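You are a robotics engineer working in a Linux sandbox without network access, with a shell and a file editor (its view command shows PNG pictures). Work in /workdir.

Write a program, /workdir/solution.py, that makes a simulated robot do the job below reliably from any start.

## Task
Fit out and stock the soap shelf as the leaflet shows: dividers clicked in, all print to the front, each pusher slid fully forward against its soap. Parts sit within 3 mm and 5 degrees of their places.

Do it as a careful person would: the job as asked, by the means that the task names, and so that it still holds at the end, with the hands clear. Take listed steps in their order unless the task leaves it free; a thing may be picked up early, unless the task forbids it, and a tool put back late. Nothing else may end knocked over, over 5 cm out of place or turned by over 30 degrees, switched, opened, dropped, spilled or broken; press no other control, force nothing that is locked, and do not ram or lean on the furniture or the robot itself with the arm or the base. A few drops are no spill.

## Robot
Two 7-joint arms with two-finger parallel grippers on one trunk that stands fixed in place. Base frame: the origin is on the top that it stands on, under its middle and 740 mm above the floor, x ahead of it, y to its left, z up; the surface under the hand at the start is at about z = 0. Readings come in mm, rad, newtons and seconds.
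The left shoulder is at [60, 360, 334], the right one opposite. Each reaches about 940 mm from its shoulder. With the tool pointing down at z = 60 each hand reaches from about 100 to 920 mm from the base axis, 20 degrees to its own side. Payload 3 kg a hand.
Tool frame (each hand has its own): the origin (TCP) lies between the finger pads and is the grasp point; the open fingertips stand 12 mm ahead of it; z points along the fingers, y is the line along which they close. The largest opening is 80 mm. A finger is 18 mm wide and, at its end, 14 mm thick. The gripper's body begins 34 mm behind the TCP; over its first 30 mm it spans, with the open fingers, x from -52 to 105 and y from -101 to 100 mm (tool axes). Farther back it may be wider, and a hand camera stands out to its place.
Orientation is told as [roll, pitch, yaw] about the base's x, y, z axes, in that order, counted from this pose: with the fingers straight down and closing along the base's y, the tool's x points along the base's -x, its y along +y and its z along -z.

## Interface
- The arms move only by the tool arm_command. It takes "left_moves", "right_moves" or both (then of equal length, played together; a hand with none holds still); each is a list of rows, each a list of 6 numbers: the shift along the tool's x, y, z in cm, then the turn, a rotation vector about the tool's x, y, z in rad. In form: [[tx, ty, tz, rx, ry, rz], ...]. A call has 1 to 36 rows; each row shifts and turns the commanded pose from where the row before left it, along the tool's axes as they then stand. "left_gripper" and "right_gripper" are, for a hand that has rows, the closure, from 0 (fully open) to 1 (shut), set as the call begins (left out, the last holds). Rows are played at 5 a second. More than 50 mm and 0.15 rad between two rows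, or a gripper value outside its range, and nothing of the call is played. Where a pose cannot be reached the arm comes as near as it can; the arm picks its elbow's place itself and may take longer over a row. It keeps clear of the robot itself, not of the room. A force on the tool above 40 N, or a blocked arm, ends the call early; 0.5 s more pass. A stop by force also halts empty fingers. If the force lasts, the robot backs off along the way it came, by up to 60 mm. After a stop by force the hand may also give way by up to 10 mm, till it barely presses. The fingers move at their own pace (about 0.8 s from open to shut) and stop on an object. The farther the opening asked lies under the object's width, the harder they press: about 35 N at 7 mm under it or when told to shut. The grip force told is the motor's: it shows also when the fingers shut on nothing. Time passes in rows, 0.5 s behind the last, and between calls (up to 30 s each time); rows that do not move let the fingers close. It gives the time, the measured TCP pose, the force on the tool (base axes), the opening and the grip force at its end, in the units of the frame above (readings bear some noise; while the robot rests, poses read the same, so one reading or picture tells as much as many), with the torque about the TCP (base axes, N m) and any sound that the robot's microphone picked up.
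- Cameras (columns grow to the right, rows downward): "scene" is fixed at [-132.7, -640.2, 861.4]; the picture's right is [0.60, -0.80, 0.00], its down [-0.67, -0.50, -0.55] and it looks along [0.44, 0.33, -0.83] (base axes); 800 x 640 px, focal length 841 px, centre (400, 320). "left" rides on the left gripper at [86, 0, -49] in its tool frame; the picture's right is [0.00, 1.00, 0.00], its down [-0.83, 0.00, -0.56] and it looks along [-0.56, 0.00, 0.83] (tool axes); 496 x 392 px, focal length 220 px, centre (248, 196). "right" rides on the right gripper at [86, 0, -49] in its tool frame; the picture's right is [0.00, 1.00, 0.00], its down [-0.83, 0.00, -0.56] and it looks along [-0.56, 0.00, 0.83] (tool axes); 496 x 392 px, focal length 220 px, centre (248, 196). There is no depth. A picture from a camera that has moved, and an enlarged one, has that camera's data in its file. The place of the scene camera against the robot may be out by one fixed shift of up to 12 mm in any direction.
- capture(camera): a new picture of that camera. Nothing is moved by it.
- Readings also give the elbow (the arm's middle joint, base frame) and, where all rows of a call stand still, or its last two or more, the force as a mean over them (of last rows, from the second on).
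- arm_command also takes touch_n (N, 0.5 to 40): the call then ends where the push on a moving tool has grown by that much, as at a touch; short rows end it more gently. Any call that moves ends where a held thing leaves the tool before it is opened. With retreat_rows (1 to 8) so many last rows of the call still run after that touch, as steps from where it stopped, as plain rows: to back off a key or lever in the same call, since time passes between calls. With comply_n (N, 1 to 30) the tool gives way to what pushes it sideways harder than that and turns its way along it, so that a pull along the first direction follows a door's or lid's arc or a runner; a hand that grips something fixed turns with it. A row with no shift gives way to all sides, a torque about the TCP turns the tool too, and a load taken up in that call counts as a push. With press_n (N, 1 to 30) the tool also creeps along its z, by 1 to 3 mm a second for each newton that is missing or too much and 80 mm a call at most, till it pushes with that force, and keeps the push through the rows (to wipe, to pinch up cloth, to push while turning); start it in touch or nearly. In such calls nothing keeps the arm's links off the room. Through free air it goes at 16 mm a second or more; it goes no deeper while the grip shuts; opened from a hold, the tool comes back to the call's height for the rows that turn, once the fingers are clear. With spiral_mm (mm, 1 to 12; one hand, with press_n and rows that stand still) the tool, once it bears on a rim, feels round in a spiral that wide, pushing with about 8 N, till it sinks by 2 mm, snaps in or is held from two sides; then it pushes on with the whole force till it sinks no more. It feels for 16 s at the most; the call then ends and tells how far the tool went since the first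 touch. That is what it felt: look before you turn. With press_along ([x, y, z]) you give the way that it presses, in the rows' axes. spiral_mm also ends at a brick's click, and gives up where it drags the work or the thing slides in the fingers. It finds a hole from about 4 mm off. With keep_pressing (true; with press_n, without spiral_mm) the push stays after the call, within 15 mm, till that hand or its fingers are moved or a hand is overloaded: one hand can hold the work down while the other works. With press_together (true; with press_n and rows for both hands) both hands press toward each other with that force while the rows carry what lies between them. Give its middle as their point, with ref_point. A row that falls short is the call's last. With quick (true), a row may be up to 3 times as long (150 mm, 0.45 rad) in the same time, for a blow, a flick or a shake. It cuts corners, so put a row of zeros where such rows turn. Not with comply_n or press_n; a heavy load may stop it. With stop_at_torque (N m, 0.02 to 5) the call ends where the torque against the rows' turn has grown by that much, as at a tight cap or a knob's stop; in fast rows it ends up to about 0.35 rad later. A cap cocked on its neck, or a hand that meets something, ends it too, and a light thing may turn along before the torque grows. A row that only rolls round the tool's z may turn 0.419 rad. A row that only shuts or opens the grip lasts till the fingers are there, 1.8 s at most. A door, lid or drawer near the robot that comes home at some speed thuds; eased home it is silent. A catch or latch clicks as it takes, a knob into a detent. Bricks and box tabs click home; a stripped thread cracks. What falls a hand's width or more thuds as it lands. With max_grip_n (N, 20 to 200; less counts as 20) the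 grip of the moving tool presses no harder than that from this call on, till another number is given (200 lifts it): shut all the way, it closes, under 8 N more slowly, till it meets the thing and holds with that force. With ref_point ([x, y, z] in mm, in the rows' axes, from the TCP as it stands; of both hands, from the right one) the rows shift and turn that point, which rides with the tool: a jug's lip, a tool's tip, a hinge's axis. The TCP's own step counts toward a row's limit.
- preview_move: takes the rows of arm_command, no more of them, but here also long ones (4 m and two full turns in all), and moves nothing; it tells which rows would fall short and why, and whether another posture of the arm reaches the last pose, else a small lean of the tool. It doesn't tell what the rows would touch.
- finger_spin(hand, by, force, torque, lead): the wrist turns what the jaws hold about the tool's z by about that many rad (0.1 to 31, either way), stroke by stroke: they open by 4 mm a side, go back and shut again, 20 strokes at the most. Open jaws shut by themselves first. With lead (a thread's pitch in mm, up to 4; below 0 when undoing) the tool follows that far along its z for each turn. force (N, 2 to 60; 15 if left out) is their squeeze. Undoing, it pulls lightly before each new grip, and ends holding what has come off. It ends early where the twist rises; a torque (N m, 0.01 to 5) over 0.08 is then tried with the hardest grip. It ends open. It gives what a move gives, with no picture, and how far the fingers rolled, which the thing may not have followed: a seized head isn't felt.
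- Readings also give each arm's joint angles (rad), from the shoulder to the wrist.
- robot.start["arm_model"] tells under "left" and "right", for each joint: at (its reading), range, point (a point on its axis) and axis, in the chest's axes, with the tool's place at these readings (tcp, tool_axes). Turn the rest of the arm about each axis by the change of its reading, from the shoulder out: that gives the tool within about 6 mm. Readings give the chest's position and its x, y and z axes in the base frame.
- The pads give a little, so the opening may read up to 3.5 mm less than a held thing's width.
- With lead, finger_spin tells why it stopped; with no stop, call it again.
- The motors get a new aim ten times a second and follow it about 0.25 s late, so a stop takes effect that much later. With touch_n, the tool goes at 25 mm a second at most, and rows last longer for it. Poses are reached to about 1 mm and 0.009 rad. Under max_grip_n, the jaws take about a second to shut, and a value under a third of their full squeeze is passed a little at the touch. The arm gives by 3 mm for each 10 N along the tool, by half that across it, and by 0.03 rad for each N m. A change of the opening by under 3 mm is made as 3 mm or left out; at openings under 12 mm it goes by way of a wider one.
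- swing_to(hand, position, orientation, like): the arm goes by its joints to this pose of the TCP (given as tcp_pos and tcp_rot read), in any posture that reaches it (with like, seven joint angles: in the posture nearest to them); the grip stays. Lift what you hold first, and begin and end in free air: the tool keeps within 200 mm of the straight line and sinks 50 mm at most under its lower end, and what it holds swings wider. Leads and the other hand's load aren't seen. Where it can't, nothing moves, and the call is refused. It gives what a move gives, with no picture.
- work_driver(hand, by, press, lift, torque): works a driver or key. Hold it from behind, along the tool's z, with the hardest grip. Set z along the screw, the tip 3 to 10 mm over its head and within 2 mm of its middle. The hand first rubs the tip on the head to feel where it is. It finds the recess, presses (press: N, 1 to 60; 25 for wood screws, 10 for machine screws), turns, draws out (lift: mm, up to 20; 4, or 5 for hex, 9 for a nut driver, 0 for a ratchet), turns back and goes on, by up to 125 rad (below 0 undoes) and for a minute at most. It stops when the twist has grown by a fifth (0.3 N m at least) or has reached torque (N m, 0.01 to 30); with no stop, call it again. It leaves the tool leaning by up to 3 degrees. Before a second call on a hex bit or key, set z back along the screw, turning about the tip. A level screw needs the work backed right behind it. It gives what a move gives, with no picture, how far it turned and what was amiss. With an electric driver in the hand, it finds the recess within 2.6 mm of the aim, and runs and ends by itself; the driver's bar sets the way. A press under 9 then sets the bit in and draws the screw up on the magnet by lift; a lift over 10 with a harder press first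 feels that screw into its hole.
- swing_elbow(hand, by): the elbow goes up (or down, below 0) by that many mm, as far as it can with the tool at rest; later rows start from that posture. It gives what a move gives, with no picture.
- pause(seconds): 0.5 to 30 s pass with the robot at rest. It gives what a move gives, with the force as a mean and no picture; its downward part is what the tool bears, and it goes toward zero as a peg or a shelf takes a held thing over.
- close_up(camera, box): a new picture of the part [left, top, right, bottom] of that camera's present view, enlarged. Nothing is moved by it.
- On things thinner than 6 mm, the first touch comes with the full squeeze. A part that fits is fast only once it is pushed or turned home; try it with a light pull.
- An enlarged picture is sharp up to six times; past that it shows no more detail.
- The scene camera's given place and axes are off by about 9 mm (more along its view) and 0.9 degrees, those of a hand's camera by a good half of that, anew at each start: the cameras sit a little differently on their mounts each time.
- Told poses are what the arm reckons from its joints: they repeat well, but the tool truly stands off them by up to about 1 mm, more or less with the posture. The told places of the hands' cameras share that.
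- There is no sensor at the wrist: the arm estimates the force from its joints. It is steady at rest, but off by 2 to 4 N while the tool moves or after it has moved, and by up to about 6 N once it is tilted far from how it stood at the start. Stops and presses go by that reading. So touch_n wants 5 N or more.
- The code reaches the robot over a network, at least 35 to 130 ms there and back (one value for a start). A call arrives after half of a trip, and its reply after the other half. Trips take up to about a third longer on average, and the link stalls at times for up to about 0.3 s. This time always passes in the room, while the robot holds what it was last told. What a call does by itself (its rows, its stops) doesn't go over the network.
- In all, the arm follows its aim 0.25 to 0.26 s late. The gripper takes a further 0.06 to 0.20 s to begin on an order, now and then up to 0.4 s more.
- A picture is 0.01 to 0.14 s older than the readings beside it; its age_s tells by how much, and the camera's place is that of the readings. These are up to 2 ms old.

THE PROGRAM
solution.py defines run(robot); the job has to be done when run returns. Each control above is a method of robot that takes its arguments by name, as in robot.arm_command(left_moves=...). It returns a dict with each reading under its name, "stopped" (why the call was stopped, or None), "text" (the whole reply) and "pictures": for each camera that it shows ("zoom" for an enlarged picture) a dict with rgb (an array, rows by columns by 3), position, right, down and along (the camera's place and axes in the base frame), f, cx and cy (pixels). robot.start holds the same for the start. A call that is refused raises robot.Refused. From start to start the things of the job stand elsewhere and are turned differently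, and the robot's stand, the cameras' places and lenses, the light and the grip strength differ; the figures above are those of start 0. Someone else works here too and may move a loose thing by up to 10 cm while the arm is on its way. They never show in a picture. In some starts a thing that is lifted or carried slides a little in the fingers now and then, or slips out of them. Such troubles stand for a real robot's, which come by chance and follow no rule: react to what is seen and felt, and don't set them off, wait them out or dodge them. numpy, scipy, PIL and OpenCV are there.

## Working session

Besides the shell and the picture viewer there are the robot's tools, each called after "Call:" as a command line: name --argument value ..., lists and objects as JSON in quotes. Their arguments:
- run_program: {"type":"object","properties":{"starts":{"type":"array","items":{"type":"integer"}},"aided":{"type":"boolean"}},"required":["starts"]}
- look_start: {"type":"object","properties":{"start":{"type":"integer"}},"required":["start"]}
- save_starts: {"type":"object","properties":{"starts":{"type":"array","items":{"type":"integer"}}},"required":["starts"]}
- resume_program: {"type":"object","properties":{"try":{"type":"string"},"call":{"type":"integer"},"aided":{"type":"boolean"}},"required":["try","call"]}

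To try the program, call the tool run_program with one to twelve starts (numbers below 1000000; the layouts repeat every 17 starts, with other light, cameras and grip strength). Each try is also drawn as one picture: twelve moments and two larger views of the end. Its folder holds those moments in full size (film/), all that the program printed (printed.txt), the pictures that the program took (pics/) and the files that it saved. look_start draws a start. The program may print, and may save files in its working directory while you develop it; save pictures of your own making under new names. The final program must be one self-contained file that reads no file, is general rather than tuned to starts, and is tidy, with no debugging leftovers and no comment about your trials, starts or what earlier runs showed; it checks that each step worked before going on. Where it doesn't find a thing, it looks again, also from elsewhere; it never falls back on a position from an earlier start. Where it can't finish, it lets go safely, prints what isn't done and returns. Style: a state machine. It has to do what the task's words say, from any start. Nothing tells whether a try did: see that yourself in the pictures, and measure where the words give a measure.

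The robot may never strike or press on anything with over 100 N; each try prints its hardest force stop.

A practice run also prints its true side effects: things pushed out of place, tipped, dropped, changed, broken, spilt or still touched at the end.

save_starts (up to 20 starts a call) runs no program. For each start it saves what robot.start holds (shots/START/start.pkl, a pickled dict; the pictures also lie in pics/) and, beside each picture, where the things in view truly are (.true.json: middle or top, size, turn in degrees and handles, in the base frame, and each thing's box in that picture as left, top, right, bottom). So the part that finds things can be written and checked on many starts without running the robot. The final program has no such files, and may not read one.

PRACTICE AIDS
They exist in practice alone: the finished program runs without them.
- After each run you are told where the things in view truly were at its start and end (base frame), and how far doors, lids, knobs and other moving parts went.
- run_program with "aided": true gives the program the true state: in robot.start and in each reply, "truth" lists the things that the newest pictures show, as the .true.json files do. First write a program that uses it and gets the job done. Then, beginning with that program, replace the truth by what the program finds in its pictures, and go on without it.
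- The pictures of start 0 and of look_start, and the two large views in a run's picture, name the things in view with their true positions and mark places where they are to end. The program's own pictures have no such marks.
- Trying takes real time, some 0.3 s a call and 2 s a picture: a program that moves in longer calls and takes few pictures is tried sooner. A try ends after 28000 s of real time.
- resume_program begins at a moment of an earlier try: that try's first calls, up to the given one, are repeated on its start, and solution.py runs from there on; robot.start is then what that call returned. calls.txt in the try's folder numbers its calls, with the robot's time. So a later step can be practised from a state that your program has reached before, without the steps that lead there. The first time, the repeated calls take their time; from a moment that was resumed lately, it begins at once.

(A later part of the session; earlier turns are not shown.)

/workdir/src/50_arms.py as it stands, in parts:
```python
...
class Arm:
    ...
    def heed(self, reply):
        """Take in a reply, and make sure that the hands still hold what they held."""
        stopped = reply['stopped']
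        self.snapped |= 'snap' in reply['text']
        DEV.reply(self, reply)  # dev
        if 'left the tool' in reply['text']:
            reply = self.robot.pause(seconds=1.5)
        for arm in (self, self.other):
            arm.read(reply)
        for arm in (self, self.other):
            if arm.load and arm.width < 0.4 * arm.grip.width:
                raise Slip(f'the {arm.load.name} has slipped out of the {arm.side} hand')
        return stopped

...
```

```bash
cd /workdir; cat src/65_plans.py; cat src/30_shapes.py
```

```text
# ------------------------------------------------------------------- the leaflet and the grips

class Place:
    """Where the leaflet wants a part: its seat in the shelf, and the height at which it enters."""

    def __init__(self, name, shape, x, y, z, rim, flavour=None):
        self.name, self.shape, self.flavour = name, shape, flavour
        self.seat, self.rim, self.part = frame(x, y, z), rim, None

    def takes(self, part):
        return (part.shape, part.flavour) == (self.shape, self.flavour)

    def fill(self, part, shelf):
        self.part, part.seat, part.host = part, self.seat, shelf

    def filled(self):
        return self.part is not None and self.part.seat is self.seat


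def leaflet_steps():
    """The places in the leaflet's order. Within one list the order is free."""
    def boxes(x, which):
        return [Place(f'{which} {f} soap', BOX, x, y, RUNNER_Z, 64, f) for f, y in LANE_Y.items()]

    def tickets(*flavours):
        return [Place(f'{f} ticket', TICKET, TICKET_X, LANE_Y[f], SEAT_Z, STRIP_Z, f)
                for f in flavours]

    return [[Place('divider', DIVIDER, 0, y, SEAT_Z, RAIL_Z) for y in DIVIDER_Y],
            [Place('front stop', STOP, STOP_X, y, SEAT_Z, RAIL_Z) for y in LANE_Y.values()],
            boxes(LANE_FRONT + 20, 'first'), boxes(LANE_FRONT + 76, 'second'),
            [Place(f'{f} pusher', PUSHER, LANE_FRONT + 64, y, RUNNER_Z, None, f)
             for f, y in LANE_Y.items()],
            tickets('rose', 'ocean'), tickets('lemon'),
            [Place('sign', SIGN, SIGN_X, 0, SEAT_Z, RAIL_Z)]]


class Grip:
    """One way of holding a part: the tool's pose in the part's frame, and the openings it needs.

    Grips of one kind differ only by a shift. A pinch takes a plate that lies flat by its edges.
    """

    def __init__(self, tool, width, overlap, kind, cost, pinch, gentle):
        self.tool, self.width, self.overlap = tool, width, overlap
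        self.kind, self.cost, self.pinch, self.force = kind, cost, pinch, 20 if gentle else 200
        self.wide, self.loose = (width + 14, width + 9) if width < 10 else (width + 16, width + 7)

    def at(self, seat):
        """This grip as it has turned out, with the part at that seat in the hand."""
        grip = copy.copy(self)
        grip.tool, grip.kind = inverse(seat), ('as it is', *self.kind)
        return grip

    def squared(self, seat):
        """A part's seat in the hand after the fingers have squared it up between them."""
        return nudge(step_of(seat @ self.tool) * (1, 0, 1, 0, 1, 0)) @ inverse(self.tool)


def block_grips(shape, block, up, across):
    """Grips that come onto one face of a block and close along one of its axes."""
    limits = np.reshape(block, (3, 2))
    face = np.eye(4)
    face[:3, :3] = np.column_stack([np.cross(up, across), across, -up])
    length, width, depth = np.diff(limits)[:, 0] @ abs(face[:3, :3])
    face[:3, 3] = limits.mean(1) + up * depth / 2
    pinch, edgewise = depth < 10, shape is not BOX and width > 10
    if pinch:
        overlaps = {13: 0.5, 8: 0.7, 5: 1, 2.6: 2}
    else:
        overlaps = {TICKET: {13: 0, 9: 1, 5: 2, 4: 2.5}, BOX: {24: 0, 17: 1}}.get(shape, {21: 0, 15: 0.8, 10: 1.8})
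    leans = (5, 10, 17, 26) if shape is TICKET and not pinch else (12, 24, 36)
    if length < 10:
        asides = (6,) * (shape is TICKET)
    else:
        asides = (25, 50) if length > 100 else (length / 2 - 7 if pinch else length / 4,)
    leans, asides = ((0, *values, *np.negative(values)) for values in (leans, asides))
    for overlap, lean, aside in itertools.product(overlaps, leans, asides):
        tip = overlap - pinch * 9 * abs(np.sin(np.radians(lean)))
        if tip > 0.5:
            tool = behind(face @ frame(aside, 0, tip, pitch=np.radians(lean)), 12)
            cost = (overlaps[overlap] + abs(lean) / (5 if overlap < 3 else 18)
                    + abs(aside) / min(15, 2 * length) + 2 * (width > 55) + 1.5 * (edgewise != (shape is TICKET)))
            grip = Grip(tool, round(width), overlap, (*up, *across, lean), cost, pinch, edgewise)
            grip.label = '%s/%s o%g l%d a%d' % (*('zyx.XYZ'[int(v @ (1, 2, 3)) + 3] for v in (up, across)), overlap, lean, aside)  # dev
            yield grip


@functools.cache
def grips(shape):
    """All the ways in which a part may be held, the best liked first."""
    blocks = [(-72, 72, -1.5, 1.5, 2, 52)] if shape is DIVIDER else shape.blocks
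    axes = [*np.eye(3), *-np.eye(3)]
    every = [grip for block, up, across in itertools.product(blocks, axes, axes)
             if up @ across == 0 and np.subtract(block[1::2], block[0::2]) @ abs(across) < 60
             for grip in block_grips(shape, block, up, across)]
    if len(shape.blocks) > 1 or shape is BOX:
        every = [g for g in every if gap(shape, [np.eye(4)], [(hand_shape(g.width + 5), g.tool)]) > 2]
    return sorted(every, key=lambda grip: grip.cost)


@functools.cache
def hands_agree(giving, taking):
    """Whether one hand can take a part from the other, and that one then draw back."""
    if giving.tool[:3, 2] @ taking.tool[:3, 2] > 0.55:
        return False
    giver, taker = hand_shape(giving.loose), hand_shape(taking.wide)
    return (gap(taker, [behind(taking.tool, back) for back in (0, 15, 35)], [(giver, giving.tool)]) > 4
            and gap(giver, [behind(giving.tool, back) for back in (15, 35)], [(taker, taking.tool)]) > 4)


def hand_room(things, tool, opening, heights):
    """The least gap between the hand, at some heights over a tool pose, and the table and things."""
    hand, poses = hand_shape(opening), [above(tool, height) for height in heights]
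    near = [(t.shape, t.pose) for t in things
            if Solids(t.shape.placed(t.pose)).distance(tool[:3, 3] + 50 * Z) < 170]
    return min(hand.foot(poses[0]), gap(hand, poses, near) if near else np.inf)


def crowding(things, tool):
    """A cost for a hand so near the base of an arm that the robot may not let it go there."""
    bases = [(t.shape, t.pose) for t in things if t.shape is ARM_BASE]
    return 8 * ramp(gap(hand_shape(0), [tool], bases), 42, 20)


Leg = collections.namedtuple('Leg', 'cost arm grip opening short lift')
HAND_OVER_COST, PASSES = 6.0, (1, 2, 3)


class Planner:
    """The ways of bringing a part to its place: in one hand, or passed from hand to hand.

    A leg is one hand's work at one end, 'take' or 'give'. Where the fingers have no room beside a
    seated ticket, they give it so many mm short of its seat.
    """

    def __init__(self, arms, busy, things, part, goal, rim, barred):
        self.arms, self.busy, self.things, self.part, self.barred = arms, busy, things, part, barred
        self.poses = {'take': part.pose, 'give': goal}
        lies_on = part.host.shape.height if part.stands() and part.host else part.shape.foot(part.pose)
        self.rims = {'take': lies_on, 'give': rim}
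        self.fits, self.efforts, self.best_legs = {}, {}, {}

    def fit(self, end, grip):
        """Cost, opening and shortfall with which the hand has room at one end; None if it has none."""
        tool = self.poses[end] @ grip.tool
        if tool[2, 2] > -0.62:
            return None
        if end == 'take':
            for penalty, opening in ((0, grip.wide), (1.5, grip.loose)):
                room = hand_room(self.things, tool, opening, (2.5 * grip.pinch, 12, 25, 50, 75))
                if room > 1.8:
                    return penalty + 3 * ramp(room, 8, 2), opening, 0
        elif hand_room(self.things, tool, grip.loose, (7 * (self.part.shape is TICKET), 30, 60)) > 0.8:
            short = next(s for s in range(8) if hand_room(self.things, tool, grip.loose, (s,)) > 0.8)
            return short / 3, grip.loose, short
        return None

    def leg(self, end, arm, grip):
        if (end, arm, grip.kind) in self.barred:
            return None
        if (end, grip) not in self.fits:
            self.fits[end, grip] = self.fit(end, grip)
        if self.fits[end, grip] is None:
            return None
        cost, opening, short = self.fits[end, grip]
        key, pose, shape = (end, arm, grip.kind, grip.overlap), self.poses[end], self.part.shape
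        if key not in self.efforts:
            space = Space(arm, self.things, arm.balls(grip.wide, shape, inverse(grip.tool)),
                          arm.other.rest_for(pose))
            self.efforts[key] = space.lift(pose @ grip.tool, shape.foot(pose), self.rims[end])
        effort, lift = self.efforts[key]
        if lift is None:
            return None
        return Leg(cost + effort + crowding(self.things, pose @ grip.tool), arm, grip, opening, short, lift)

    def direct(self):
        """The cost and the legs of the best way in one hand."""
        best = np.inf, []
        for grip, arm in itertools.product(grips(self.part.shape), self.arms):
            cost, legs = grip.cost + 0.4 * (arm is not self.busy), []
            for end in ('take', 'give'):
                tilted = (self.poses['give'] @ grip.tool)[2, 2] > -0.62
                leg = None if tilted or cost + 1 > best[0] else self.leg(end, arm, grip)
                cost, legs = cost + (leg.cost if leg else np.inf), legs + [leg]
            if cost < best[0]:
                best = cost, legs
        return best

    def legs(self, end, arm):
        """The best legs of an arm at one end."""
        if (end, arm) not in self.best_legs:
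            found = self.best_legs[end, arm] = []
            for grip in grips(self.part.shape):
                if len(found) >= 30 and grip.cost > found[0][0] + 1:
                    break
                leg = self.leg(end, arm, grip)
                if leg:
                    bisect.insort(found, (grip.cost + leg.cost, leg), key=lambda entry: entry[0])
        return self.best_legs[end, arm][:40]

    def onward(self, arm, grip, passes):
        """The cost and the legs of the best way from a hold to the place with so many hand-overs."""
        def agrees(taking):
            return ('pass', grip.kind, taking.kind) not in self.barred and hands_agree(grip, taking)

        if not self.legs('give', arm.other if passes % 2 else arm):
            return np.inf, []
        if passes == 1:
            return next(((HAND_OVER_COST + cost, [leg]) for cost, leg in self.legs('give', arm.other)
                         if agrees(leg.grip)), (np.inf, []))
        for firm in (g for g in grips(self.part.shape) if g.kind[-1] == 0 and g.overlap > 7 and agrees(g)):
            cost, legs = self.onward(arm.other, firm, passes - 1)
            if legs:
                return HAND_OVER_COST + firm.cost + cost, [Leg(0, arm.other, firm, firm.wide, 0, 0), *legs]
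        return np.inf, []

    def relayed(self):
        """The cost and the legs of the best way with hand-overs."""
        takes = sorted((entry for arm in self.arms for entry in self.legs('take', arm)),
                       key=lambda entry: entry[0])
        best = np.inf, []
        for passes, (cost, leg) in itertools.product(PASSES, takes):
            if cost + HAND_OVER_COST * passes + 1 < best[0]:
                more, legs = self.onward(leg.arm, leg.grip, passes)
                if cost + more < best[0]:
                    best = cost + more, [leg] + legs
        return best


def viewpoint(target, distance, yaw, lean):
    """The tool pose from which the camera has a point in the clear part of its view."""
    pose = frame(yaw=yaw, pitch=np.radians(lean)) @ FINGERS_DOWN
    pose[:3, 3] = target - pose[:3, :3] @ ((86, 0, -49) + distance * np.array([-0.34, 0, 0.94]))
    return pose


def meetings(giver, tools, things):
    """Poses of a held part at which the other hand can come to one of these tool poses on it.

    Each is given as the giver's posture and pose and that tool pose, the most comfortable first.
    """
    random, taker, own = np.random.default_rng(0), giver.other, inverse(giver.load.seat)
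    solids, found = Solids(blocks_of(things)), []
    things = things + [unseen(0, 740, -700, 700, 80)]
    for _ in range(400):
        tool = tools[random.integers(len(tools))]
        half = np.arccos(np.clip(own[:3, 2] @ tool[:3, 2], -1, 1)) / 2
        facing = turn(X, np.array([-half, half]) * giver.outward) @ -Z
        rot = Rotation.align_vectors(facing, [own[:3, 2], tool[:3, 2]] + random.normal(0, 0.05, (2, 3)))[0]
        pose = frame(*random.uniform((280, -200, 200), (480, 200, 350)),
                     *random.uniform(-1, 1, 3) * (0.9, 0.6, 0.7))
        pose = pose @ nudge(np.r_[0, 0, 0, rot.as_rotvec()]) @ frame(*-giver.load.shape.middle)
        giver_space = Space(giver, things, giver.balls(), taker.rest_for(pose))
        postures, costs = giver_space.postures(path_from(pose @ own, 90, behind)[::-1])
        if len(costs):
            q = postures[costs.argmin()]
            taker_space = Space(taker, things, taker.balls(), q)
            more = taker_space.postures(path_from(pose @ tool, 110, behind))[1].min(initial=np.inf)
            over_things = ramp(solids.distance(pose[:3, 3] * (1, 1, 0)), 120, 0)
            if np.isfinite(more):
                found.append((costs.min() + more + 2 * over_things + pose[2, 3] / 150, q, pose @ own, tool))
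        if len(found) == 12:
            break
    DEV.log('   meetings', _, [round(float(f[0]), 1) for f in found])  # dev
    return [entry[1:] for entry in sorted(found, key=lambda entry: entry[0])]

# ------------------------------------------------------------------------ the things of the job

FLAVOURS = ('rose', 'lemon', 'ocean')
LANE_Y = {'rose': 66.0, 'lemon': 0.0, 'ocean': -66.0}
DIVIDER_Y = (99.0, 33.0, -33.0, -99.0)
STOP_X, TICKET_X, SIGN_X = -77.3, -116.1, 83.0
LANE_FRONT = -72.0                 # where the first box of a lane stands against the rail
PUSHER_HOME = 50.3                 # the face of a pusher that is drawn back
STORED_Z, SEAT_Z = 4.0, 12.0       # the foot of a part in its holder, and in the shelf
RUNNER_Z, STRIP_Z, RAIL_Z = 16.0, 23.0, 27.0


def outline(x0, x1, y0, y1, z):
    corners = [(x0, y0, z), (x1, y0, z), (x1, y1, z), (x0, y1, z)]
    return list(zip(corners, corners[1:] + corners[:1]))


def opening(x, y, length, width, z):
    return outline(x - length / 2, x + length / 2, y - width / 2, y + width / 2, z)


def block_edges(x0, x1, y0, y1, z0, z1):
    posts = [((x, y, z0), (x, y, z1)) for x in (x0, x1) for y in (y0, y1)]
    return outline(x0, x1, y0, y1, z0) + outline(x0, x1, y0, y1, z1) + posts


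def along_edges(edges, spacing):
    points, ways = [], []
    for a, b in np.array(edges, float):
        count = max(2, int(np.linalg.norm(b - a) / spacing))
        points.append(a + (b - a) * np.linspace(0, 1, count + 2)[1:-1, None])
        ways.append(np.tile(unit(b - a), (count, 1)))
    return np.concatenate(points), np.concatenate(ways)


class Shape:
    """Blocks that fill a thing, and points along the edges by which it is recognised."""

    def __init__(self, blocks, edges=None, spacing=2.0):
        self.blocks = blocks
        self.low = np.min(blocks, 0)[0::2].astype(float)
        self.high = np.max(blocks, 0)[1::2].astype(float)
        self.bounds = np.column_stack([self.low, self.high]).ravel()
        self.height, self.middle = self.high[2], (self.low + self.high) / 2
        self.corners = np.array(list(itertools.product(*self.bounds.reshape(3, 2))))
        every_edge = sum((block_edges(*block) for block in blocks), [])
        self.hull = along_edges(every_edge, 6.0)[0]
        self.points, self.ways = along_edges(edges or every_edge, spacing)

    def placed(self, pose):
        return [(pose, block) for block in self.blocks]

    def skin(self):
        """Points spread over the faces, and the outward normals scaled by the area of each."""
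        pitch, points, normals = np.sqrt(np.sort(self.high - self.low)[1:].prod()) / 8, [], []
        for block, axis, side in itertools.product(self.blocks, range(3), (0, 1)):
            limits = np.reshape(block, (3, 2))
            counts = np.ceil(np.diff(limits)[:, 0] / pitch).astype(int)
            counts[axis] = 1
            axes = [np.linspace(*limits[k], 2 * counts[k] + 1)[1::2] for k in range(3)]
            axes[axis] = [limits[axis, side]]
            area = np.delete(np.diff(limits)[:, 0] / counts, axis).prod()
            points += itertools.product(*axes)
            normals += [np.eye(3)[axis] * area * (2 * side - 1)] * counts.prod()
        return np.float32(points), np.float32(normals)

    def foot(self, pose):
        """The height of the lowest point."""
        return apply(pose, self.hull)[:, 2].min()

    def levelled(self, pose):
        """The pose with a nearly level face made level, and on the table if it is nearly there."""
        up = max((*pose[:3, :3].T, *-pose[:3, :3].T), key=lambda axis: axis[2])
        if up[2] > 0.998:
            middle = apply(pose, self.middle)
            pose = frame(*middle) @ nudge(np.r_[0, 0, 0, np.cross(up, Z)]) @ frame(*-middle) @ pose
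        foot = self.foot(pose)
        return raised(pose, -foot) if foot < 2 else pose

    def flips(self, *axes):
        """The half turns about these axes through the middle, after no turn at all."""
        return [np.eye(4)] + [frame(*self.middle) @ nudge(np.r_[0, 0, 0, np.pi * axis])
                              @ frame(*-self.middle) for axis in axes]

    def balls(self):
        """Small balls (x, y, z, radius) that stand in for the thing while it is carried."""
        axes = [np.linspace(lo + 3, hi - 3, int((hi - lo) / 45) + 2) if hi - lo > 14 else [0.0]
                for lo, hi in zip(self.low, self.high)]
        grid = np.array(list(itertools.product(*axes)))
        grid = grid[Solids(self.placed(np.eye(4))).distance(grid) < 1]
        return np.c_[grid, np.full(len(grid), 4.0)]


class Group:
    """Things that sit in the same holder, to be recognised like one shape."""

    def __init__(self, things):
        self.members = [(thing.shape, thing.seat) for thing in things]
        self.points = np.concatenate([apply(seat, s.points) for s, seat in self.members])
        self.ways = np.concatenate([s.ways @ seat[:3, :3].T for s, seat in self.members])

    def placed(self, pose):
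        return sum((shape.placed(pose @ seat) for shape, seat in self.members), [])


def shelf_shape():
    blocks = [(-94, -72, -112, 112, 0, RAIL_Z), (72, 94, -112, 112, 0, RAIL_Z),
              (-125, -108, -112, 112, 0, STRIP_Z), (-125, 94, -114, 114, 0, SEAT_Z)]
    blocks += [(-72, 72, y + side - 3, y + side + 3, 0, RUNNER_Z)
               for y in LANE_Y.values() for side in (-20, 20)]
    edges = sum((outline(*b[:4], b[5]) for b in blocks[:3]), [])
    edges += opening(SIGN_X, 0, 4.45, 45.2, RAIL_Z)
    for x, y in itertools.product((-83, 83), DIVIDER_Y):
        edges += opening(x, y, 14.8, 12.7, RAIL_Z)
    for y in LANE_Y.values():
        edges += opening(STOP_X, y, 4.3, 45.1, RAIL_Z) + opening(TICKET_X, y, 4.0, 53.5, STRIP_Z)
    return Shape(blocks, edges, 2.5)


def divider_shape():
    pegs = [(x - 7, x + 7, -6, 6, 0, 19) for x in (-83, 83)]
    edges = outline(-82, 82, -1.5, 1.5, 52)[0::2] + sum((block_edges(*p) for p in pegs), [])
    edges += [((x, y, 19), (x, y, 44)) for x in (-90, 90) for y in (-1.5, 1.5)]
    return Shape([(-90, 90, -1.5, 1.5, 15, 52), (-72, 72, -1.5, 1.5, 2, 16)] + pegs, edges, 1.5)


def plate_shape(width, height):
    """A plate with softened edges. Seen edge-on, only its corners tell where it is: they count most."""
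    side, ends = width / 2 - 0.3, (0.3, height - 0.3)
    rims = [edge for edge in block_edges(-1.5, 1.5, -side, side, *ends) if edge[0][0] == edge[1][0]]
    corners = [((-0.8, y, z), (0.8, y, z)) for y in (-side, side) for z in ends]
    return Shape([(-1.5, 1.5, -width / 2, width / 2, 0, height)], rims + 5 * corners, 1.0)


def sign_shape():
    stem, bar = (-1.5, 1.5, -22, 22, 0, 103), (-1.5, 1.5, -100, 100, 103, 155)
    return Shape([stem, bar])


SHELF = shelf_shape()
DIVIDER = divider_shape()
SIGN = sign_shape()
STOP = plate_shape(44, 46)
TICKET = plate_shape(52, 33)
BOX = Shape([(-16, 16, -29, 29, 0, 88)], block_edges(-15.75, 15.75, -28.75, 28.75, 0.25, 87.75))
PUSHER = Shape([(0, 3.7, -19.8, 19.8, 0, 69.5), (3.7, 19, -5.8, 5.8, 0, 61.5)])
HOLDER = Shape([(-115, 115, -36, 36, 0, 16)])
RACK = Shape([(-95, -72, -70, 70, 0, 12), (72, 95, -70, 70, 0, 12), (-72, 72, -70, 70, 0, STORED_Z)])
STAND = Shape([(-30, 30, -50, 50, 0, 30)])
LEAFLET = Shape([(0, 4, -210, 210, 0, 297)], spacing=6.0)
LEAFLET_SEAT = frame(z=8, pitch=np.radians(30))
POST = Shape([(-46, 46, -46, 46, 0, 85), (-120, 78, -29, 29, 85, 105)])
BOOM = Shape([(-20, 20, -20, 20, 0, 1100)], spacing=500)
TABLE = frame(), (-300, 800, -900, 900, -50, 0)
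ARM_BASE = Shape([(-154, 66, -88, 88, 0, 70), (-100, 58, -58, 58, 70, 140),
                  (-56, 56, -56, 56, 140, 240)])


@functools.lru_cache(maxsize=200)
def hand_shape(width, camera=True):
    blocks = [(-21, 21, -101, 101, -58, -34), (-32, 32, -101, 101, -100, -58),
              (-52, -28, -17, 17, -86, -44)]
    if camera:
        blocks += [(75, 111, -24, 24, -88, -47.5), (30, 76, -14, 14, -88, -62)]
    for side in (1, -1):
        blocks.append((-9, 9, *sorted(side * (width / 2 + np.array([0, 14]))), -12, 12))
        blocks.append((-12, 12, *sorted(side * (width / 2 + np.array([3, 26]))), -34, -12))
    return Shape(blocks, spacing=50.0)


def hand_balls(width):
    balls = [(0, y, -66, 32) for y in (-72, -36, 0, 36, 72)]
    balls += [(91, 0, -67, 31), (52, 0, -75, 22), (-36, 0, -66, 24), (-15, -60, -135, 28)]
    for side in (1, -1):
        balls += [(0, side * (width / 2 + 7), 1, 13), (0, side * (width / 2 + 14), -22, 16)]
    return np.array(balls, float)


class Thing:
    """Something with a shape. It sits on the table, or in a host: a holder, the shelf or a hand."""

    def __init__(self, name, shape, seat, host=None, flavour=None):
        self.name, self.shape, self.flavour = name, shape, flavour
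        self.seat, self.host = seat, host
        self.flips = shape.flips()     # the turns by which its pose may still be mistaken
        self.last_seen = []            # where it was before it went missing

    @property
    def pose(self):
        return self.seat if self.host is None else self.host.pose @ self.seat

    def held(self):
        return self.host is not None and not isinstance(self.host, Thing)

    def stands(self):
        """Whether its place is known and it is not in a hand."""
        return self.seat is not None and not self.held() and (self.host is None or self.host.stands())

    def put(self, pose, host):
        self.seat, self.host = pose if host is None else inverse(host.pose) @ pose, host

    def middle(self):
        return apply(self.pose, self.shape.middle)

    def corners(self, margin):
        """The corners of a box that is so much larger than the thing."""
        corners = self.shape.corners
        return apply(self.pose, corners + margin * np.sign(corners - self.shape.middle))


def unseen(x0, x1, y0, y1, height):
    """A part of the table that the arms keep out of, up to some height."""
    return Thing('unseen', Shape([(x0, x1, y0, y1, 0, height)], spacing=500), frame())


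def blocks_of(things):
    return sum((thing.shape.placed(thing.pose) for thing in things), [])


def gap(shape, poses, posed_shapes):
    """The least gap between a shape, at any of these poses, and other shapes."""
    solids = Solids(sum((other.placed(pose) for other, pose in posed_shapes), []))
    edges = np.concatenate([apply(pose, other.hull) for other, pose in posed_shapes])
    own, least = Solids(shape.placed(np.eye(4))), np.inf
    for pose in poses:
        local = apply(inverse(pose), edges)
        local = local[((local > shape.low - 15) & (local < shape.high + 15)).all(1)]
        least = min(least, solids.distance(apply(pose, shape.hull)).min(),
                    own.distance(local).min(initial=np.inf))
    return least
```

```bash
cd /workdir; for d in runs/03[0-9]* runs/04*; do awk -v d=$d '/^== /{st=$2} /^TROUBLE.*slipped/{printf "%s %s %s", d, st, $0; want=1} want&&/^  found /{print " ->", $0; want=0} END{if(want)print ""}' $d/log.txt; done | sed -e 's/runs\///; s/TROUBLE the//; s/has slipped out of the//; s/array//' | cut -c1-150; echo; for d in runs/038* runs/04*; do echo -n "$(basename $d):$(grep -c SLID $d/log.txt) "; done; sed -n 1,271p src/50_arms.py
```

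```text
030_start16 carry  divider  left hand ->   found divider (([324.1, -98.5,  62. ]), 2.1)
030_start6 hand_over  ocean ticket  left hand ->   found ocean ticket (([704.2,  19.5,   1.5]), -157.3)
030_start6 carry  ocean ticket  left hand
038_start5 insert  divider  left hand ->   found divider (([348.9,  50.8,  13.9]), 0.1)
038_start5 grasp  rose soap  left hand ->   found rose soap (([456.3, 631.5,   0. ]), -138.6)
038_start6 grasp  rose soap  right hand ->   found rose soap (([363. , 296.1,   0. ]), -36.4)
038_start6 grasp  rose soap  right hand ->   found rose soap (([362.9, 294.9,   0. ]), -36.5)
038_start6 grasp  ocean soap  left hand ->   found ocean soap (([92.3, 28.2,  0. ]), 37.2)
038_start9 hand_over  ocean ticket  left hand ->   found ocean ticket (([ 219.6, -124.5,    1.5]), 88.7)
040_start36 carry  divider  left hand ->   found divider (([350.2, -50.5,  13.8]), -0.1)
040_start36 insert  divider  left hand ->   found divider (([349.8, -50.9,  14.1]), 0.0)
040_start37 grasp  lemon soap  left hand ->   found lemon soap (([135.1,  40.9,   0. ]), 133.3)
040_start45 grasp  front stop  right hand ->   found front stop (([ 414.6, -427.2,    4.3]), 17.5)
040_start47 hand_over  rose soap  right hand ->   found rose soap (([ 385.7, -237.7,   23.4]), -88.5)
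041_start65 carry  rose ticket  left hand ->   found rose ticket (([352.4,  83.9,  66.6]), -2.4)

038_start12:0 038_start4:1 038_start5:1 038_start6:3 038_start7:3 038_start9:0 040_start34:2 040_start35:0 040_start36:4 040_start37:5 040_start42:0 040_start44:0 040_start45:1 040_start47:1 040_start48:0 040_start49:0 041_start52:3 041_start53:0 041_start54:1 041_start56:0 041_start64:0 041_start65:3 

# -------------------------------------------------------------------------------------- arms

SAFE_Z = 125.0                     # hands and loads travel with their lowest point above this
SHOULDER_MARGIN = 20.0             # the robot keeps this much more distance from the other shoulder
STILL = [0.0] * 6
RESTS = np.array([[-1.40, -0.60, 0.45, 2.46, 0.30, 1.25, -0.3],     # hand out to the side, with
                  [-0.87, -0.65, 0.00, 2.47, 0.00, 1.30, 0.0],      # the shoulder turned in
                  [-0.30, -0.65, -0.52, 2.47, -0.32, 1.28, 0.3],    # different ways
                  [0.20, -0.72, -0.89, 2.37, -0.56, 1.32, 0.3],
                  [0.50, -0.64, -1.06, 2.23, -0.57, 1.30, 0.3],
                  [0.75, -0.80, -1.16, 2.17, -0.73, 1.42, 0.4]])


def above(tool, height):
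    """The pose so far over a tool pose, setting out square to the line along which it closes."""
    return frame(*(height * Z - min(height, 40) * tool[2, 1] * tool[:3, 1])) @ tool


def behind(tool, distance):
    return tool @ frame(z=-distance)


def path_from(tool, length, way=above):
    return [way(tool, part) for part in np.linspace(0, length, int(length / 22) + 2)]


def rows_through(poses):
    return [(step_of(inverse(a) @ b) * (0.1, 0.1, 0.1, 1, 1, 1)).tolist()
            for a, b in zip(poses, poses[1:])]


class Trouble(Exception):
    """A step did not go as it should."""


class Slip(Trouble):
    """What a hand held has left its fingers."""


class Space:
    """How much room the postures of one arm leave to the things and to the robot itself."""

    def __init__(self, arm, things, on_tool, other_q=None):
        self.chain, self.on_tool = arm.chain, on_tool
        self.solids = Solids([(t.pose, block) for t in things
                              for block in (t.shape.blocks if t.host is None else [t.shape.bounds])])
        other_q = arm.other.q if other_q is None else other_q
        centres, self.other_radii = arm.other.chain.balls(other_q[None], arm.other.balls())
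        self.other_centres = centres[0]
        self.other_radii[2] += SHOULDER_MARGIN
        link = np.r_[self.chain.ball_link, np.full(len(on_tool), 7)]
        self.pairs = np.nonzero((link[:, None] >= 5) & (link <= 1)
                                | (link[:, None] == 7) & (link <= 3))
        self.swinging = np.arange(len(link)) >= 4
        self.hand, self.other_hand = link == 7, len(self.chain.ball_link)

    def room(self, q, floor=0.0, hand=True):
        """The least gap of each posture. Without hand, it may near the things and the other hand."""
        centres, radii = self.chain.balls(q, self.on_tool)
        judged = self.swinging if hand else self.swinging & ~self.hand
        things = np.minimum(self.solids.distance(centres[:, judged]), centres[:, judged, 2] - floor)
        other = cdist(centres.reshape(-1, 3), self.other_centres) - self.other_radii
        other = other.reshape(len(q), len(radii), -1)
        if not hand:
            other[:, self.hand, self.other_hand - 2:] = np.inf
            other[:, self.other_hand - 2:, self.other_hand:] = np.inf
        other = other.min(2)
        a, b = self.pairs
        own = np.linalg.norm(centres[:, a] - centres[:, b], axis=2) - radii[a] - radii[b]
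        return np.min([(things - radii[judged]).min(1), (other - radii).min(1) - 28,
                       own.min(1) + 5], 0)

    def lowest(self, q):
        centres, radii = self.chain.balls(q, self.on_tool)
        return (centres[..., 2] - radii).min(1)

    def postures(self, path):
        """Postures at the end of a path of tool poses that rows can follow, and their costs."""
        q = self.chain.solve(path[0])
        cost = np.zeros(len(q))
        for k, pose in enumerate(path):
            if len(q):
                before = q
                q, arrived = self.chain.follow(q, pose)
                slack, swing = self.chain.slack(q).min(1), abs(q - before).max(1)
                last = k == len(path) - 1
                room = self.room(q, hand=last) if last or k % 3 == 0 else np.full(len(q), 99)
                cost = np.maximum(cost, 3 * ramp(slack, 0.25, 0.03) + 3 * ramp(room, 30, 0)
                                  + 3 * ramp(swing, 0.1, 0.3))
                good = arrived & (slack > 0.03) & (room > 3) & (swing < 0.3)
                q, cost = q[good], cost[good]
        return q, cost + 0.25 * abs(q[:, 4]) + 0.2 * abs(q[:, 2])

    def lift(self, tool, foot, rim):
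        """The cost of working at a tool pose, and how far to rise from it before travelling."""
        best = np.inf, None
        for penalty, height in ((0, max(SAFE_Z, rim + 50)), (2, rim + 50), (3.5, rim + 20)):
            if penalty < best[0] and len(self.chain.solve(tool)):
                cost = penalty + self.postures(path_from(tool, height - foot))[1].min(initial=np.inf)
                best = min(best, (cost, height - foot), key=lambda option: option[0])
        return best

    def route(self, start, goal, refused):
        """Postures to swing through, by the shortest free way among random stepping stones."""
        ends = np.array([start, goal])
        floor = min(SAFE_Z - 25, self.lowest(ends).min() - 20)
        at_ends = self.room(ends, floor) - 2

        def free(q):
            away = abs(q[:, None] - ends).max(2)
            return self.room(q, floor) > np.minimum(25, (at_ends + 40 * away).min(1))

        def passable(a, b):
            line = np.linspace(a, b, int(abs(b - a).max() / 0.03) + 2)
            banned = any(abs(line - q).max(1).min() < 0.15 for q in refused)
            return not banned and free(line[::6]).all() and free(line).all()

        random, stones, known = np.random.default_rng(len(refused)), ends, {}
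        for spread in (0.15, 0.3, 0.5, 0.8, 1.2, 0.4):
            new = start + (goal - start) * np.clip(random.uniform(-0.2, 1.2, (120, 1)), 0, 1)
            new = new + random.normal(0, spread, new.shape)
            new = new[self.chain.slack(new).min(1) > 0.08]
            stones = np.r_[stones, new[free(new)][:35]]
            length = np.linalg.norm(stones[:, None] - stones, axis=2) + 0.05
            for edge in (edge for edge, passes in known.items() if not passes):
                length[edge] = length[edge[::-1]] = 0
            for _ in range(150):
                total, after = dijkstra(length, indices=1, return_predecessors=True)
                if not np.isfinite(total[0]):
                    break
                way = [0]
                while way[-1] != 1:
                    edge = (way[-1], after[way[-1]])
                    if edge not in known:
                        known[edge] = passable(*stones[list(edge)])
                    if not known[edge]:
                        length[edge] = length[edge[::-1]] = 0
                        break
                    way.append(edge[1])
                else:
                    return stones[way]
        return None


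class Arm:
    """One arm with its hand and camera: its last readings and its plain moves."""

    def __init__(self, robot, side):
        self.robot, self.side = robot, side
        self.chain, self.camera = Chain(robot.start, side), Camera(robot.start['pictures'][side])
        self.other = self.load = self.grip = None
        self.snapped = False
        self.read(robot.start)
        self.outward = 1 if side == 'left' else -1

    def read(self, reply):
        self.q = np.array(reply[self.side + '_joint angles'], float)
        self.width = reply[self.side + '_gripper_width']
        self.force = np.array(reply[self.side + '_ft_force'], float)
        roll, pitch, yaw = reply[self.side + '_tcp_rot']
        self.pose = frame(*reply[self.side + '_tcp_pos'], yaw, pitch, roll) @ FINGERS_DOWN

    def heed(self, reply):
        """Take in a reply, and make sure that the hands still hold what they held."""
        stopped = reply['stopped']
        self.snapped |= 'snap' in reply['text']
        DEV.reply(self, reply)  # dev
        if 'left the tool' in reply['text']:
            reply = self.robot.pause(seconds=1.5)
        for arm in (self, self.other):
            arm.read(reply)
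        for arm in (self, self.other):
            if arm.load and arm.width < 0.4 * arm.grip.width:
                raise Slip(f'the {arm.load.name} has slipped out of the {arm.side} hand')
        return stopped

    def balls(self, width=None, shape=None, seat=None):
        """The hand and what it holds as balls in the tool frame: as now, or as planned."""
        if width is None:
            width = self.width
            shape, seat = (self.load.shape, self.load.seat) if self.load else (None, None)
        if shape is None:
            return hand_balls(width)
        held = shape.balls()
        return np.r_[hand_balls(width), np.c_[apply(seat, held[:, :3]), held[:, 3]]]

    def rest_for(self, pose):
        """The nearest resting posture that leaves the other hand room above a pose."""
        busy = [(*pose[:2, 3], z) for z in (150, 250, 350, 450)]
        centres, radii = self.chain.balls(RESTS, hand_balls(0))
        radii[2] += SHOULDER_MARGIN
        room = (np.linalg.norm(centres[:, :, None] - busy, axis=3).min(2) - radii).min(1)
        return RESTS[(np.minimum(room, 170) - 5 * abs(RESTS - self.q).max(1)).argmax()]

    def command(self, rows, **options):
        return self.heed(self.robot.arm_command(**{self.side + '_moves': rows}, **options))

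    def glide(self, target, pace=30.0, **options):
        """Move the tool straight to a pose, by so many mm a row. Tells why it stopped, if so."""
        distance, angle = apart(self.pose, target)
        count = min(34, int(max(distance / pace, angle / 0.1)) + 1)
        rows = rows_through([between(self.pose, target, k / count) for k in range(count + 1)])
        stopped = self.command(rows + [STILL] * 2, **options)
        DEV.glide(self, target, stopped, options)  # dev
        return stopped

    def move(self, target, pace=30.0):
        """Glide through free air."""
        for _ in range(2):
            if self.glide(target, pace):
                break
            if apart(self.pose, target)[0] < 4:
                return
        raise Trouble(f'the {self.side} hand did not get where it should')

    def ease(self, target):
        """Creep up to a pose, so as to stop neither short of it nor beyond."""
        way = unit(target[:3, 3] - self.pose[:3, 3])
        aim = frame(*-0.4 * way) @ target
        for _ in range(6):
            if self.glide(aim, 0.6, touch_n=7) or (self.pose[:3, 3] - aim[:3, 3]) @ way > -0.1:
                break

    def can_follow(self, path):
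        moves = {self.side + '_moves': rows_through([self.pose, *path])}
        text = self.robot.preview_move(**moves)['text']
        if 'every row is in reach' not in text: DEV.log('   preview', text[:200])  # dev
        return 'every row is in reach' in text

    def jaws(self, width, force=200):
        closure = float(np.clip(1 - width / 80, 0, 1))
        self.command([STILL] * 7, max_grip_n=force, **{self.side + '_gripper': closure})

    def swing(self, q, pose):
        angles = np.array(angles_of(pose @ FINGERS_DOWN))
        stopped = self.heed(self.robot.swing_to(hand=self.side, position=pose[:3, 3].tolist(),
                                                orientation=angles.tolist(), like=q.tolist()))
        DEV.swing(self, q, pose, stopped)  # dev
        if stopped:
            raise Trouble(f'the {self.side} arm was stopped on its way')

    def astray(self, q):
        """Whether some link is far from where that posture has it."""
        here, there = self.chain.balls(np.array([self.q, q]), hand_balls(0))[0][:, 4:]
        return np.linalg.norm(here - there, axis=1).max() > 45

    def travel(self, things, goal, pose):
        """Swing to a posture, round the things, in hops short enough to keep to the route."""
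        space, refused = Space(self, things, self.balls()), []
        for _ in range(6):
            way = space.route(self.q, goal, refused)
            if way is None:
                return False
            hops = [q for a, b in zip(way, way[1:])
                    for q in np.linspace(a, b, int(abs(b - a).max() / 0.9) + 2)[1:]]
            for q in hops:
                halfway = (self.q + q) / 2
                try:
                    self.swing(q, pose if q is hops[-1] else self.chain.tool_pose(q))
                except self.robot.Refused as why:
                    DEV.refused(self, space, why, q)  # dev
                    refused.append(halfway)
                    break
                if self.astray(q):
                    break
            else:
                return True
        return False
```

```bash
cd /workdir; grep -B9 "TROUBLE the fingers met" runs/041_start53/log.txt | cut -c1-200; echo ....; grep -B5 -A3 "TROUBLE the sign is not" runs/041_start53/log.txt | cut -c1-200;  echo ....; grep -B7 "TROUBLE the right hand" runs/041_start54/log.txt | cut -c1-200; for s in 52 53 54 56 65; do grep -c "^refused" runs/041_start$s/log.txt; done; grep -h LEAN runs/041*/log.txt | awk '{printf "%s:%s/%s ", substr($2,1,2), $(NF-3), $NF}'
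```

```text
    glide r [353.9 -85.4 198.7] err [-0.2 -0.5  0.5] [0. 0. 0.] F [-1.  1. -1.] w 38.9  
   fit 101 review rose soap sup 0.99 n 106 d [-0.52 -1.82  2.22] [-8.2  1.2  1.1]
   paint 0.96
== next_step  call 567 t=791 real=408
== push  call 567 t=791 real=408
    swing r [434. -82. 142.] [ 0.63  0.1   0.01  2.52 -0.    0.52 -2.5 ] dq 0.12  
   fit 102 shelf sup 0.88 n 245 d [-0.46  0.05  0.25] [0.8 0.1 0. ]
    glide r [433.1 -82.3  97.3] err [-0.5 -0.2  0. ] [-6.  3. -6.] F [-0.  0. -1.] w 0.0  
    glide r [433.1 -82.3  77.3] err [ 0.3 -0.2  2. ] [2. 2. 0.] F [0. 3. 0.] w 0.0 {'touch_n': 7} stopped in row 7 (right hand): TOUCH
TROUBLE the fingers met something behind the rose pusher
....
    swing r [ 278. -168.  200.] [-0.41 -1.23  1.18  2.88  1.15  1.46 -2.49] dq 0.09  
    swing r [ 338. -234.  249.] [-0.69 -1.01  0.97  2.78  0.93  1.46 -1.87] dq 0.07  
    swing r [ 378. -501.  337.] [-1.18 -0.7   0.6   2.57  0.51  1.35 -0.77] dq 0.06  
    swing r [ 314. -651.  382.] [-1.4  -0.6   0.45  2.46  0.3   1.25 -0.3 ] dq 0.06  
   fit 156 stand sup 0.43 n 213 d [-5.7  -9.36  0.01] [ 0.  -0.   8.3]
TROUBLE the sign is not where it was
PRINT the sign is not where it was; trying again
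== recover  call 911 t=1331 real=713
    swing l [502. 169. 246.] [-0.63 -0.03  0.96  2.31  0.3   1.   -2.25] dq 0.12  
....
   fit 136 resting lemon ticket sup 0.99 n 164 d [1.31 0.02 1.14] [  4.6 -13.3  -5.6]
    glide r [ 327.9 -554.3   55.1] err [-0.1 -0.9  0.4] [ 4.  2. -2.] F [-0. -0. -0.] w 68.5  
    glide r [ 327.9 -554.3   45.1] err [-0.1  0.6 -0.5] [-3. -5. -2.] F [-1. -0.  0.] w 68.5 {'touch_n': 7} 
   closed 51.1 [-0.8 -0.4  0.3] [-0.05 -0.6   0.64 -0.    0.    0.  ]
    glide r [ 327.8 -553.6   74.5] err [ 0.2 -0.2  0.1] [0. 0. 0.] F [ 0. -0. -1.] w 51.1  
    glide r [ 327.8 -553.5  165.5] err [  0.    0.2 -43.1] [2. 0. 0.] F [ 0. -2. -0.] w 51.1  right hand out of reach, approached as far as the arm can: row 3 (row 3: the arm would meet the robot's bo
    glide r [ 327.8 -553.5  165.5] err [  0.1   0.1 -43.3] [0. 0. 0.] F [ 0. -2. -0.] w 51.1  right hand out of reach, approached as far as the arm can: row 1 (row 1: the arm would meet the robot's bo
TROUBLE the right hand did not get where it should
7
52
42
25
14
si:-13.7/4 fr:1.0/0 fr:-2.2/4 fr:-2.3/4 oc:0.2/0 ro:-0.3/0 le:0.5/0 si:-12.7/4 fr:1.8/0 fr:1.5/0 fr:-1.9/4 oc:0.7/0 ro:0.3/0 le:1.0/0 si:-12.7/4 fr:1.1/0 fr:1.1/0 fr:1.9/1 oc:0.3/0 ro:-0.3/0 le:0.5/0 si:5.1/1 fr:1.0/0 fr:1.0/0 fr:0.8/0 oc:0.2/0 ro:-0.5/0 le:0.5/0 si:-0.0/0 fr:1.0/0 fr:0.9/0 fr:0.6/0 oc:0.2/0 ro:-0.7/0 le:0.5/0 si:-8.6/2 fr:0.8/0 fr:1.0/0 fr:0.9/0 oc:-0.2/0 ro:-0.0/0 le:0.5/0 si:2.5/1 fr:0.8/0 fr:1.0/0 fr:0.9/0 oc:-0.2/0 ro:-0.0/0 le:0.7/0 si:13.7/4 fr:1.0/0 fr:-1.9/4 fr:1.0/0 oc:0.3/0 ro:-0.3/0 le:-1.7/2 si:13.7/4 fr:1.1/0 fr:1.1/0 fr:1.2/0 oc:0.5/0 ro:-0.2/0 le:-1.4/2 si:13.7/4 fr:1.2/0 fr:1.0/0 fr:0.9/0 oc:0.3/0 ro:-0.0/0 le:-1.4/2 si:2.0/0 fr:0.9/0 fr:0.9/0 fr:1.0/0 oc:0.3/0 ro:-0.2/0 le:-1.6/2 si:-12.7/4 fr:-2.9/5 fr:0.9/0 fr:0.6/0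 oc:3.9/8 ro:3.8/8 le:-1.9/3 si:-13.2/4 fr:-2.5/4 fr:0.1/0 fr:0.4/0 oc:-0.9/0 ro:-1.0/0 le:-2.4/3 si:-13.2/4 fr:0.9/0 fr:0.6/0 fr:1.7/0 oc:0.5/0 ro:0.3/0 le:3.3/5 si:-13.2/4 fr:0.8/0 fr:0.4/0 fr:0.5/0 oc:-0.7/0 ro:-0.9/0 le:-2.1/3 si:13.7/4 fr:0.8/0 fr:0.4/0 fr:0.8/0 oc:-0.3/0 ro:-0.7/0 le:-1.9/3 si:0.5/0 fr:1.1/0 fr:0.8/0 fr:1.0/0 oc:-0.2/0 ro:-0.3/0 le:-1.6/3 
```

```bash
cd /workdir; grep -h "^refused" runs/041*/log.txt runs/040*/log.txt | sed -e 's/ [lr] \[.*//' | sort | uniq -c | sort -rn | head; grep -n "def refused" -A8 dev/hooks.py; awk '/^== /{st=$2} /^refused/{c[st]++} END{for(k in c) print k,c[k]}' runs/041*/log.txt runs/040*/log.txt; grep -h "^refused" runs/041_start53/log.txt | head -12 | cut -c30-260; cat src/20_chain.py | sed -n 1,60p
```

```text
    403 refused it found no way there; n
27:    def refused(s, arm, space, why, q):
28-        c, r = arm.chain.balls(q[None], space.on_tool); d = cdist(c[0], space.other_centres) - space.other_radii - r[:, None]
29-        s.log('refused', str(why)[:24], arm.side[0], arm.q, q, 'other', arm.other.q, 'room %.0f' % space.room(q[None])[0], 'gap %.0f' % d.min(), [int(k) for k in np.unravel_index(d.argmin(), d.shape)])
30-    def verdict(s, job):
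31-        try: s.robot.capture(camera='scene')
32-        except Exception: pass
33-        r = s.robot.capture(camera='scene'); T = r.get('truth')
34-        if not T: return
35-        _pk.dump(T, open('end_truth.pkl', 'wb')); out = []; shelf = job.scene.shelf.pose
insert 75
carry 217
approach 88
recover 3
hand_over 9
search 11
; n l [ 1.    0.54  0.28  1.03 -0.28  1.45 -1.5 ] [ 1.33  1.1  -0.04  0.76 -0.17  1.21 -1.85] other [ 0.2  -0.72 -0.89  2.37 -0.56  1.32  0.3 ] room 43 gap 71 [13, 2]
; n l [ 1.04  1.    0.37  1.02 -0.22  1.27 -1.65] [ 1.33  1.1  -0.04  0.76 -0.17  1.21 -1.85] other [ 0.2  -0.72 -0.89  2.37 -0.56  1.32  0.3 ] room 43 gap 71 [13, 2]
; n l [ 1.05  1.08  0.06  0.71 -0.12  1.13 -1.66] [ 1.33  1.1  -0.04  0.76 -0.17  1.21 -1.85] other [ 0.19 -0.72 -0.89  2.37 -0.56  1.32  0.3 ] room 43 gap 71 [13, 2]
; n l [ 1.05  1.08  0.06  0.71 -0.12  1.13 -1.66] [ 1.16  1.14  0.37  0.74 -0.56  1.27 -1.74] other [ 0.19 -0.72 -0.89  2.37 -0.56  1.32  0.3 ] room 51 gap 79 [13, 2]
; n l [ 1.    1.03  0.    0.79 -0.48  1.08 -1.65] [ 1.16  1.14  0.37  0.74 -0.56  1.27 -1.74] other [ 0.2  -0.72 -0.89  2.37 -0.56  1.32  0.3 ] room 51 gap 79 [13, 2]
; n l [ 1.12  0.96  0.48  0.81 -0.53  1.28 -1.66] [ 1.16  1.14  0.37  0.74 -0.56  1.27 -1.74] other [ 0.19 -0.72 -0.88  2.37 -0.56  1.32  0.3 ] room 51 gap 79 [13, 2]
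; n l [ 1.12  0.96  0.48  0.81 -0.53  1.28 -1.66] [ 1.49  1.13 -0.4   0.76  0.17  1.21 -1.95] other [ 0.19 -0.72 -0.88  2.37 -0.56  1.32  0.3 ] room 34 gap 62 [13, 2]
; n l [ 1.16  1.    0.16  0.82 -0.29  1.28 -2.01] [ 1.49  1.13 -0.4   0.76  0.17  1.21 -1.95] other [ 0.19 -0.72 -0.88  2.37 -0.56  1.32  0.3 ] room 34 gap 62 [13, 2]
; n l [ 1.16  0.98 -0.27  0.58 -0.25  1.13 -2.01] [ 1.49  1.13 -0.4   0.76  0.17  1.21 -1.95] other [ 0.19 -0.72 -0.88  2.37 -0.56  1.31  0.3 ] room 34 gap 62 [13, 2]
; n l [ 1.26  1.16 -0.37  0.68  0.04  1.25 -1.71] [ 1.49  1.13 -0.4   0.76  0.17  1.21 -1.95] other [ 0.19 -0.72 -0.88  2.37 -0.56  1.31  0.3 ] room 34 gap 62 [13, 2]
; n l [ 1.11  0.63 -0.01  1.57 -0.07  0.92  1.14] [ 1.37  1.12 -0.12  0.75 -0.1   1.21  1.28] other [ 0.19 -0.72 -0.88  2.37 -0.56  1.31  0.3 ] room 19 gap 47 [22, 1]
; n l [ 1.03  0.63  0.1   1.03 -0.23  1.12  1.23] [ 1.37  1.12 -0.12  0.75 -0.1   1.21  1.28] other [ 0.19 -0.72 -0.88  2.37 -0.56  1.31  0.3 ] room 19 gap 47 [22, 1]

# -------------------------------------------------------------------------------- kinematics

def angle_about(axis, a, b):
    return np.arctan2(np.cross(a, b) @ axis, (a * b).sum(-1) - (a @ axis) * (b @ axis))


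def two_turns(outer, inner, a, b, branch):
    """Angles about two crossing axes that carry the vectors a to b; NaN where there are none."""
    c = outer @ inner
    p, q = b @ outer, a @ inner
    u, v = (p - c * q) / (1 - c * c), (q - c * p) / (1 - c * c)
    w2 = ((a * a).sum(-1) - u * u - v * v - 2 * u * v * c) / (1 - c * c)
    w = branch * np.sqrt(np.where(w2 >= 0, w2, np.nan))
    middle = u[:, None] * outer + v[:, None] * inner + w[:, None] * np.cross(outer, inner)
    return angle_about(outer, middle, b), angle_about(inner, a, middle)


class Chain:
    """One arm's joints, and its links as a set of balls. Works on many postures at once."""

    def __init__(self, start, side):
        model = start['arm_model'][side]
        chest = np.array(start['chest axes'], float).T
        origin = np.array(start['chest position'], float)
        self.at = np.array(model['at'])
        self.low, self.high = np.array(model['range']).T
        self.point = np.array(model['point']) @ chest.T + origin
        self.axis = unit(np.array(model['axis']) @ chest.T)
        self.tool = np.eye(4)
        self.tool[:3, :3] = orthonormal(chest @ np.array(model['tool_axes']).T)
        self.tool[:3, 3] = chest @ model['tcp'] + origin
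        self.shoulder = self.point[1]
        s, e, w, f = self.point[[1, 3, 4, 6]]
        a = self.axis.copy()
        a[0::2] *= np.sign(a[0] @ Z)
        balls = [(0, s - 72 * a[1], 58), (0, s - 40 * a[1] - 75 * Z, 58),
                 (1, s + 72 * a[1], 58), (1, s + 40 * a[1] + 75 * a[2], 58),
                 (1, s + 160 * a[2], 58), (2, s + 240 * a[2], 60),
                 (2, e + 55 * a[3], 62), (3, e - 55 * a[3], 62), (3, w - 300 * a[4], 60),
                 (4, w - 230 * a[4], 56), (4, w - 160 * a[4] + 55 * a[5], 48),
                 (4, w - 85 * a[4] + 85 * a[5], 42), (4, w + 80 * a[5], 52), (4, w, 52),
                 (5, f - 140 * a[6], 50), (5, f - 90 * a[6], 47), (6, f - 38 * a[6], 47)]
        self.ball_link = np.array([b[0] for b in balls])
        self.ball_centre = np.array([b[1] for b in balls])
        self.ball_radius = np.array([b[2] for b in balls], float)

    def links(self, q):
        """How each link has moved since the model's posture: rotations and shifts."""
        rot, shift = np.tile(np.eye(3), (len(q), 1, 1)), np.zeros((len(q), 3))
        rots, shifts = [], []
        for j in range(7):
            joint = turn(self.axis[j], q[:, j] - self.at[j])
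            shift = shift + times(rot, self.point[j] - joint @ self.point[j])
            rot = rot @ joint
            rots.append(rot)
            shifts.append(shift)
        return np.stack(rots, 1), np.stack(shifts, 1)

    def tool_pose(self, q):
```

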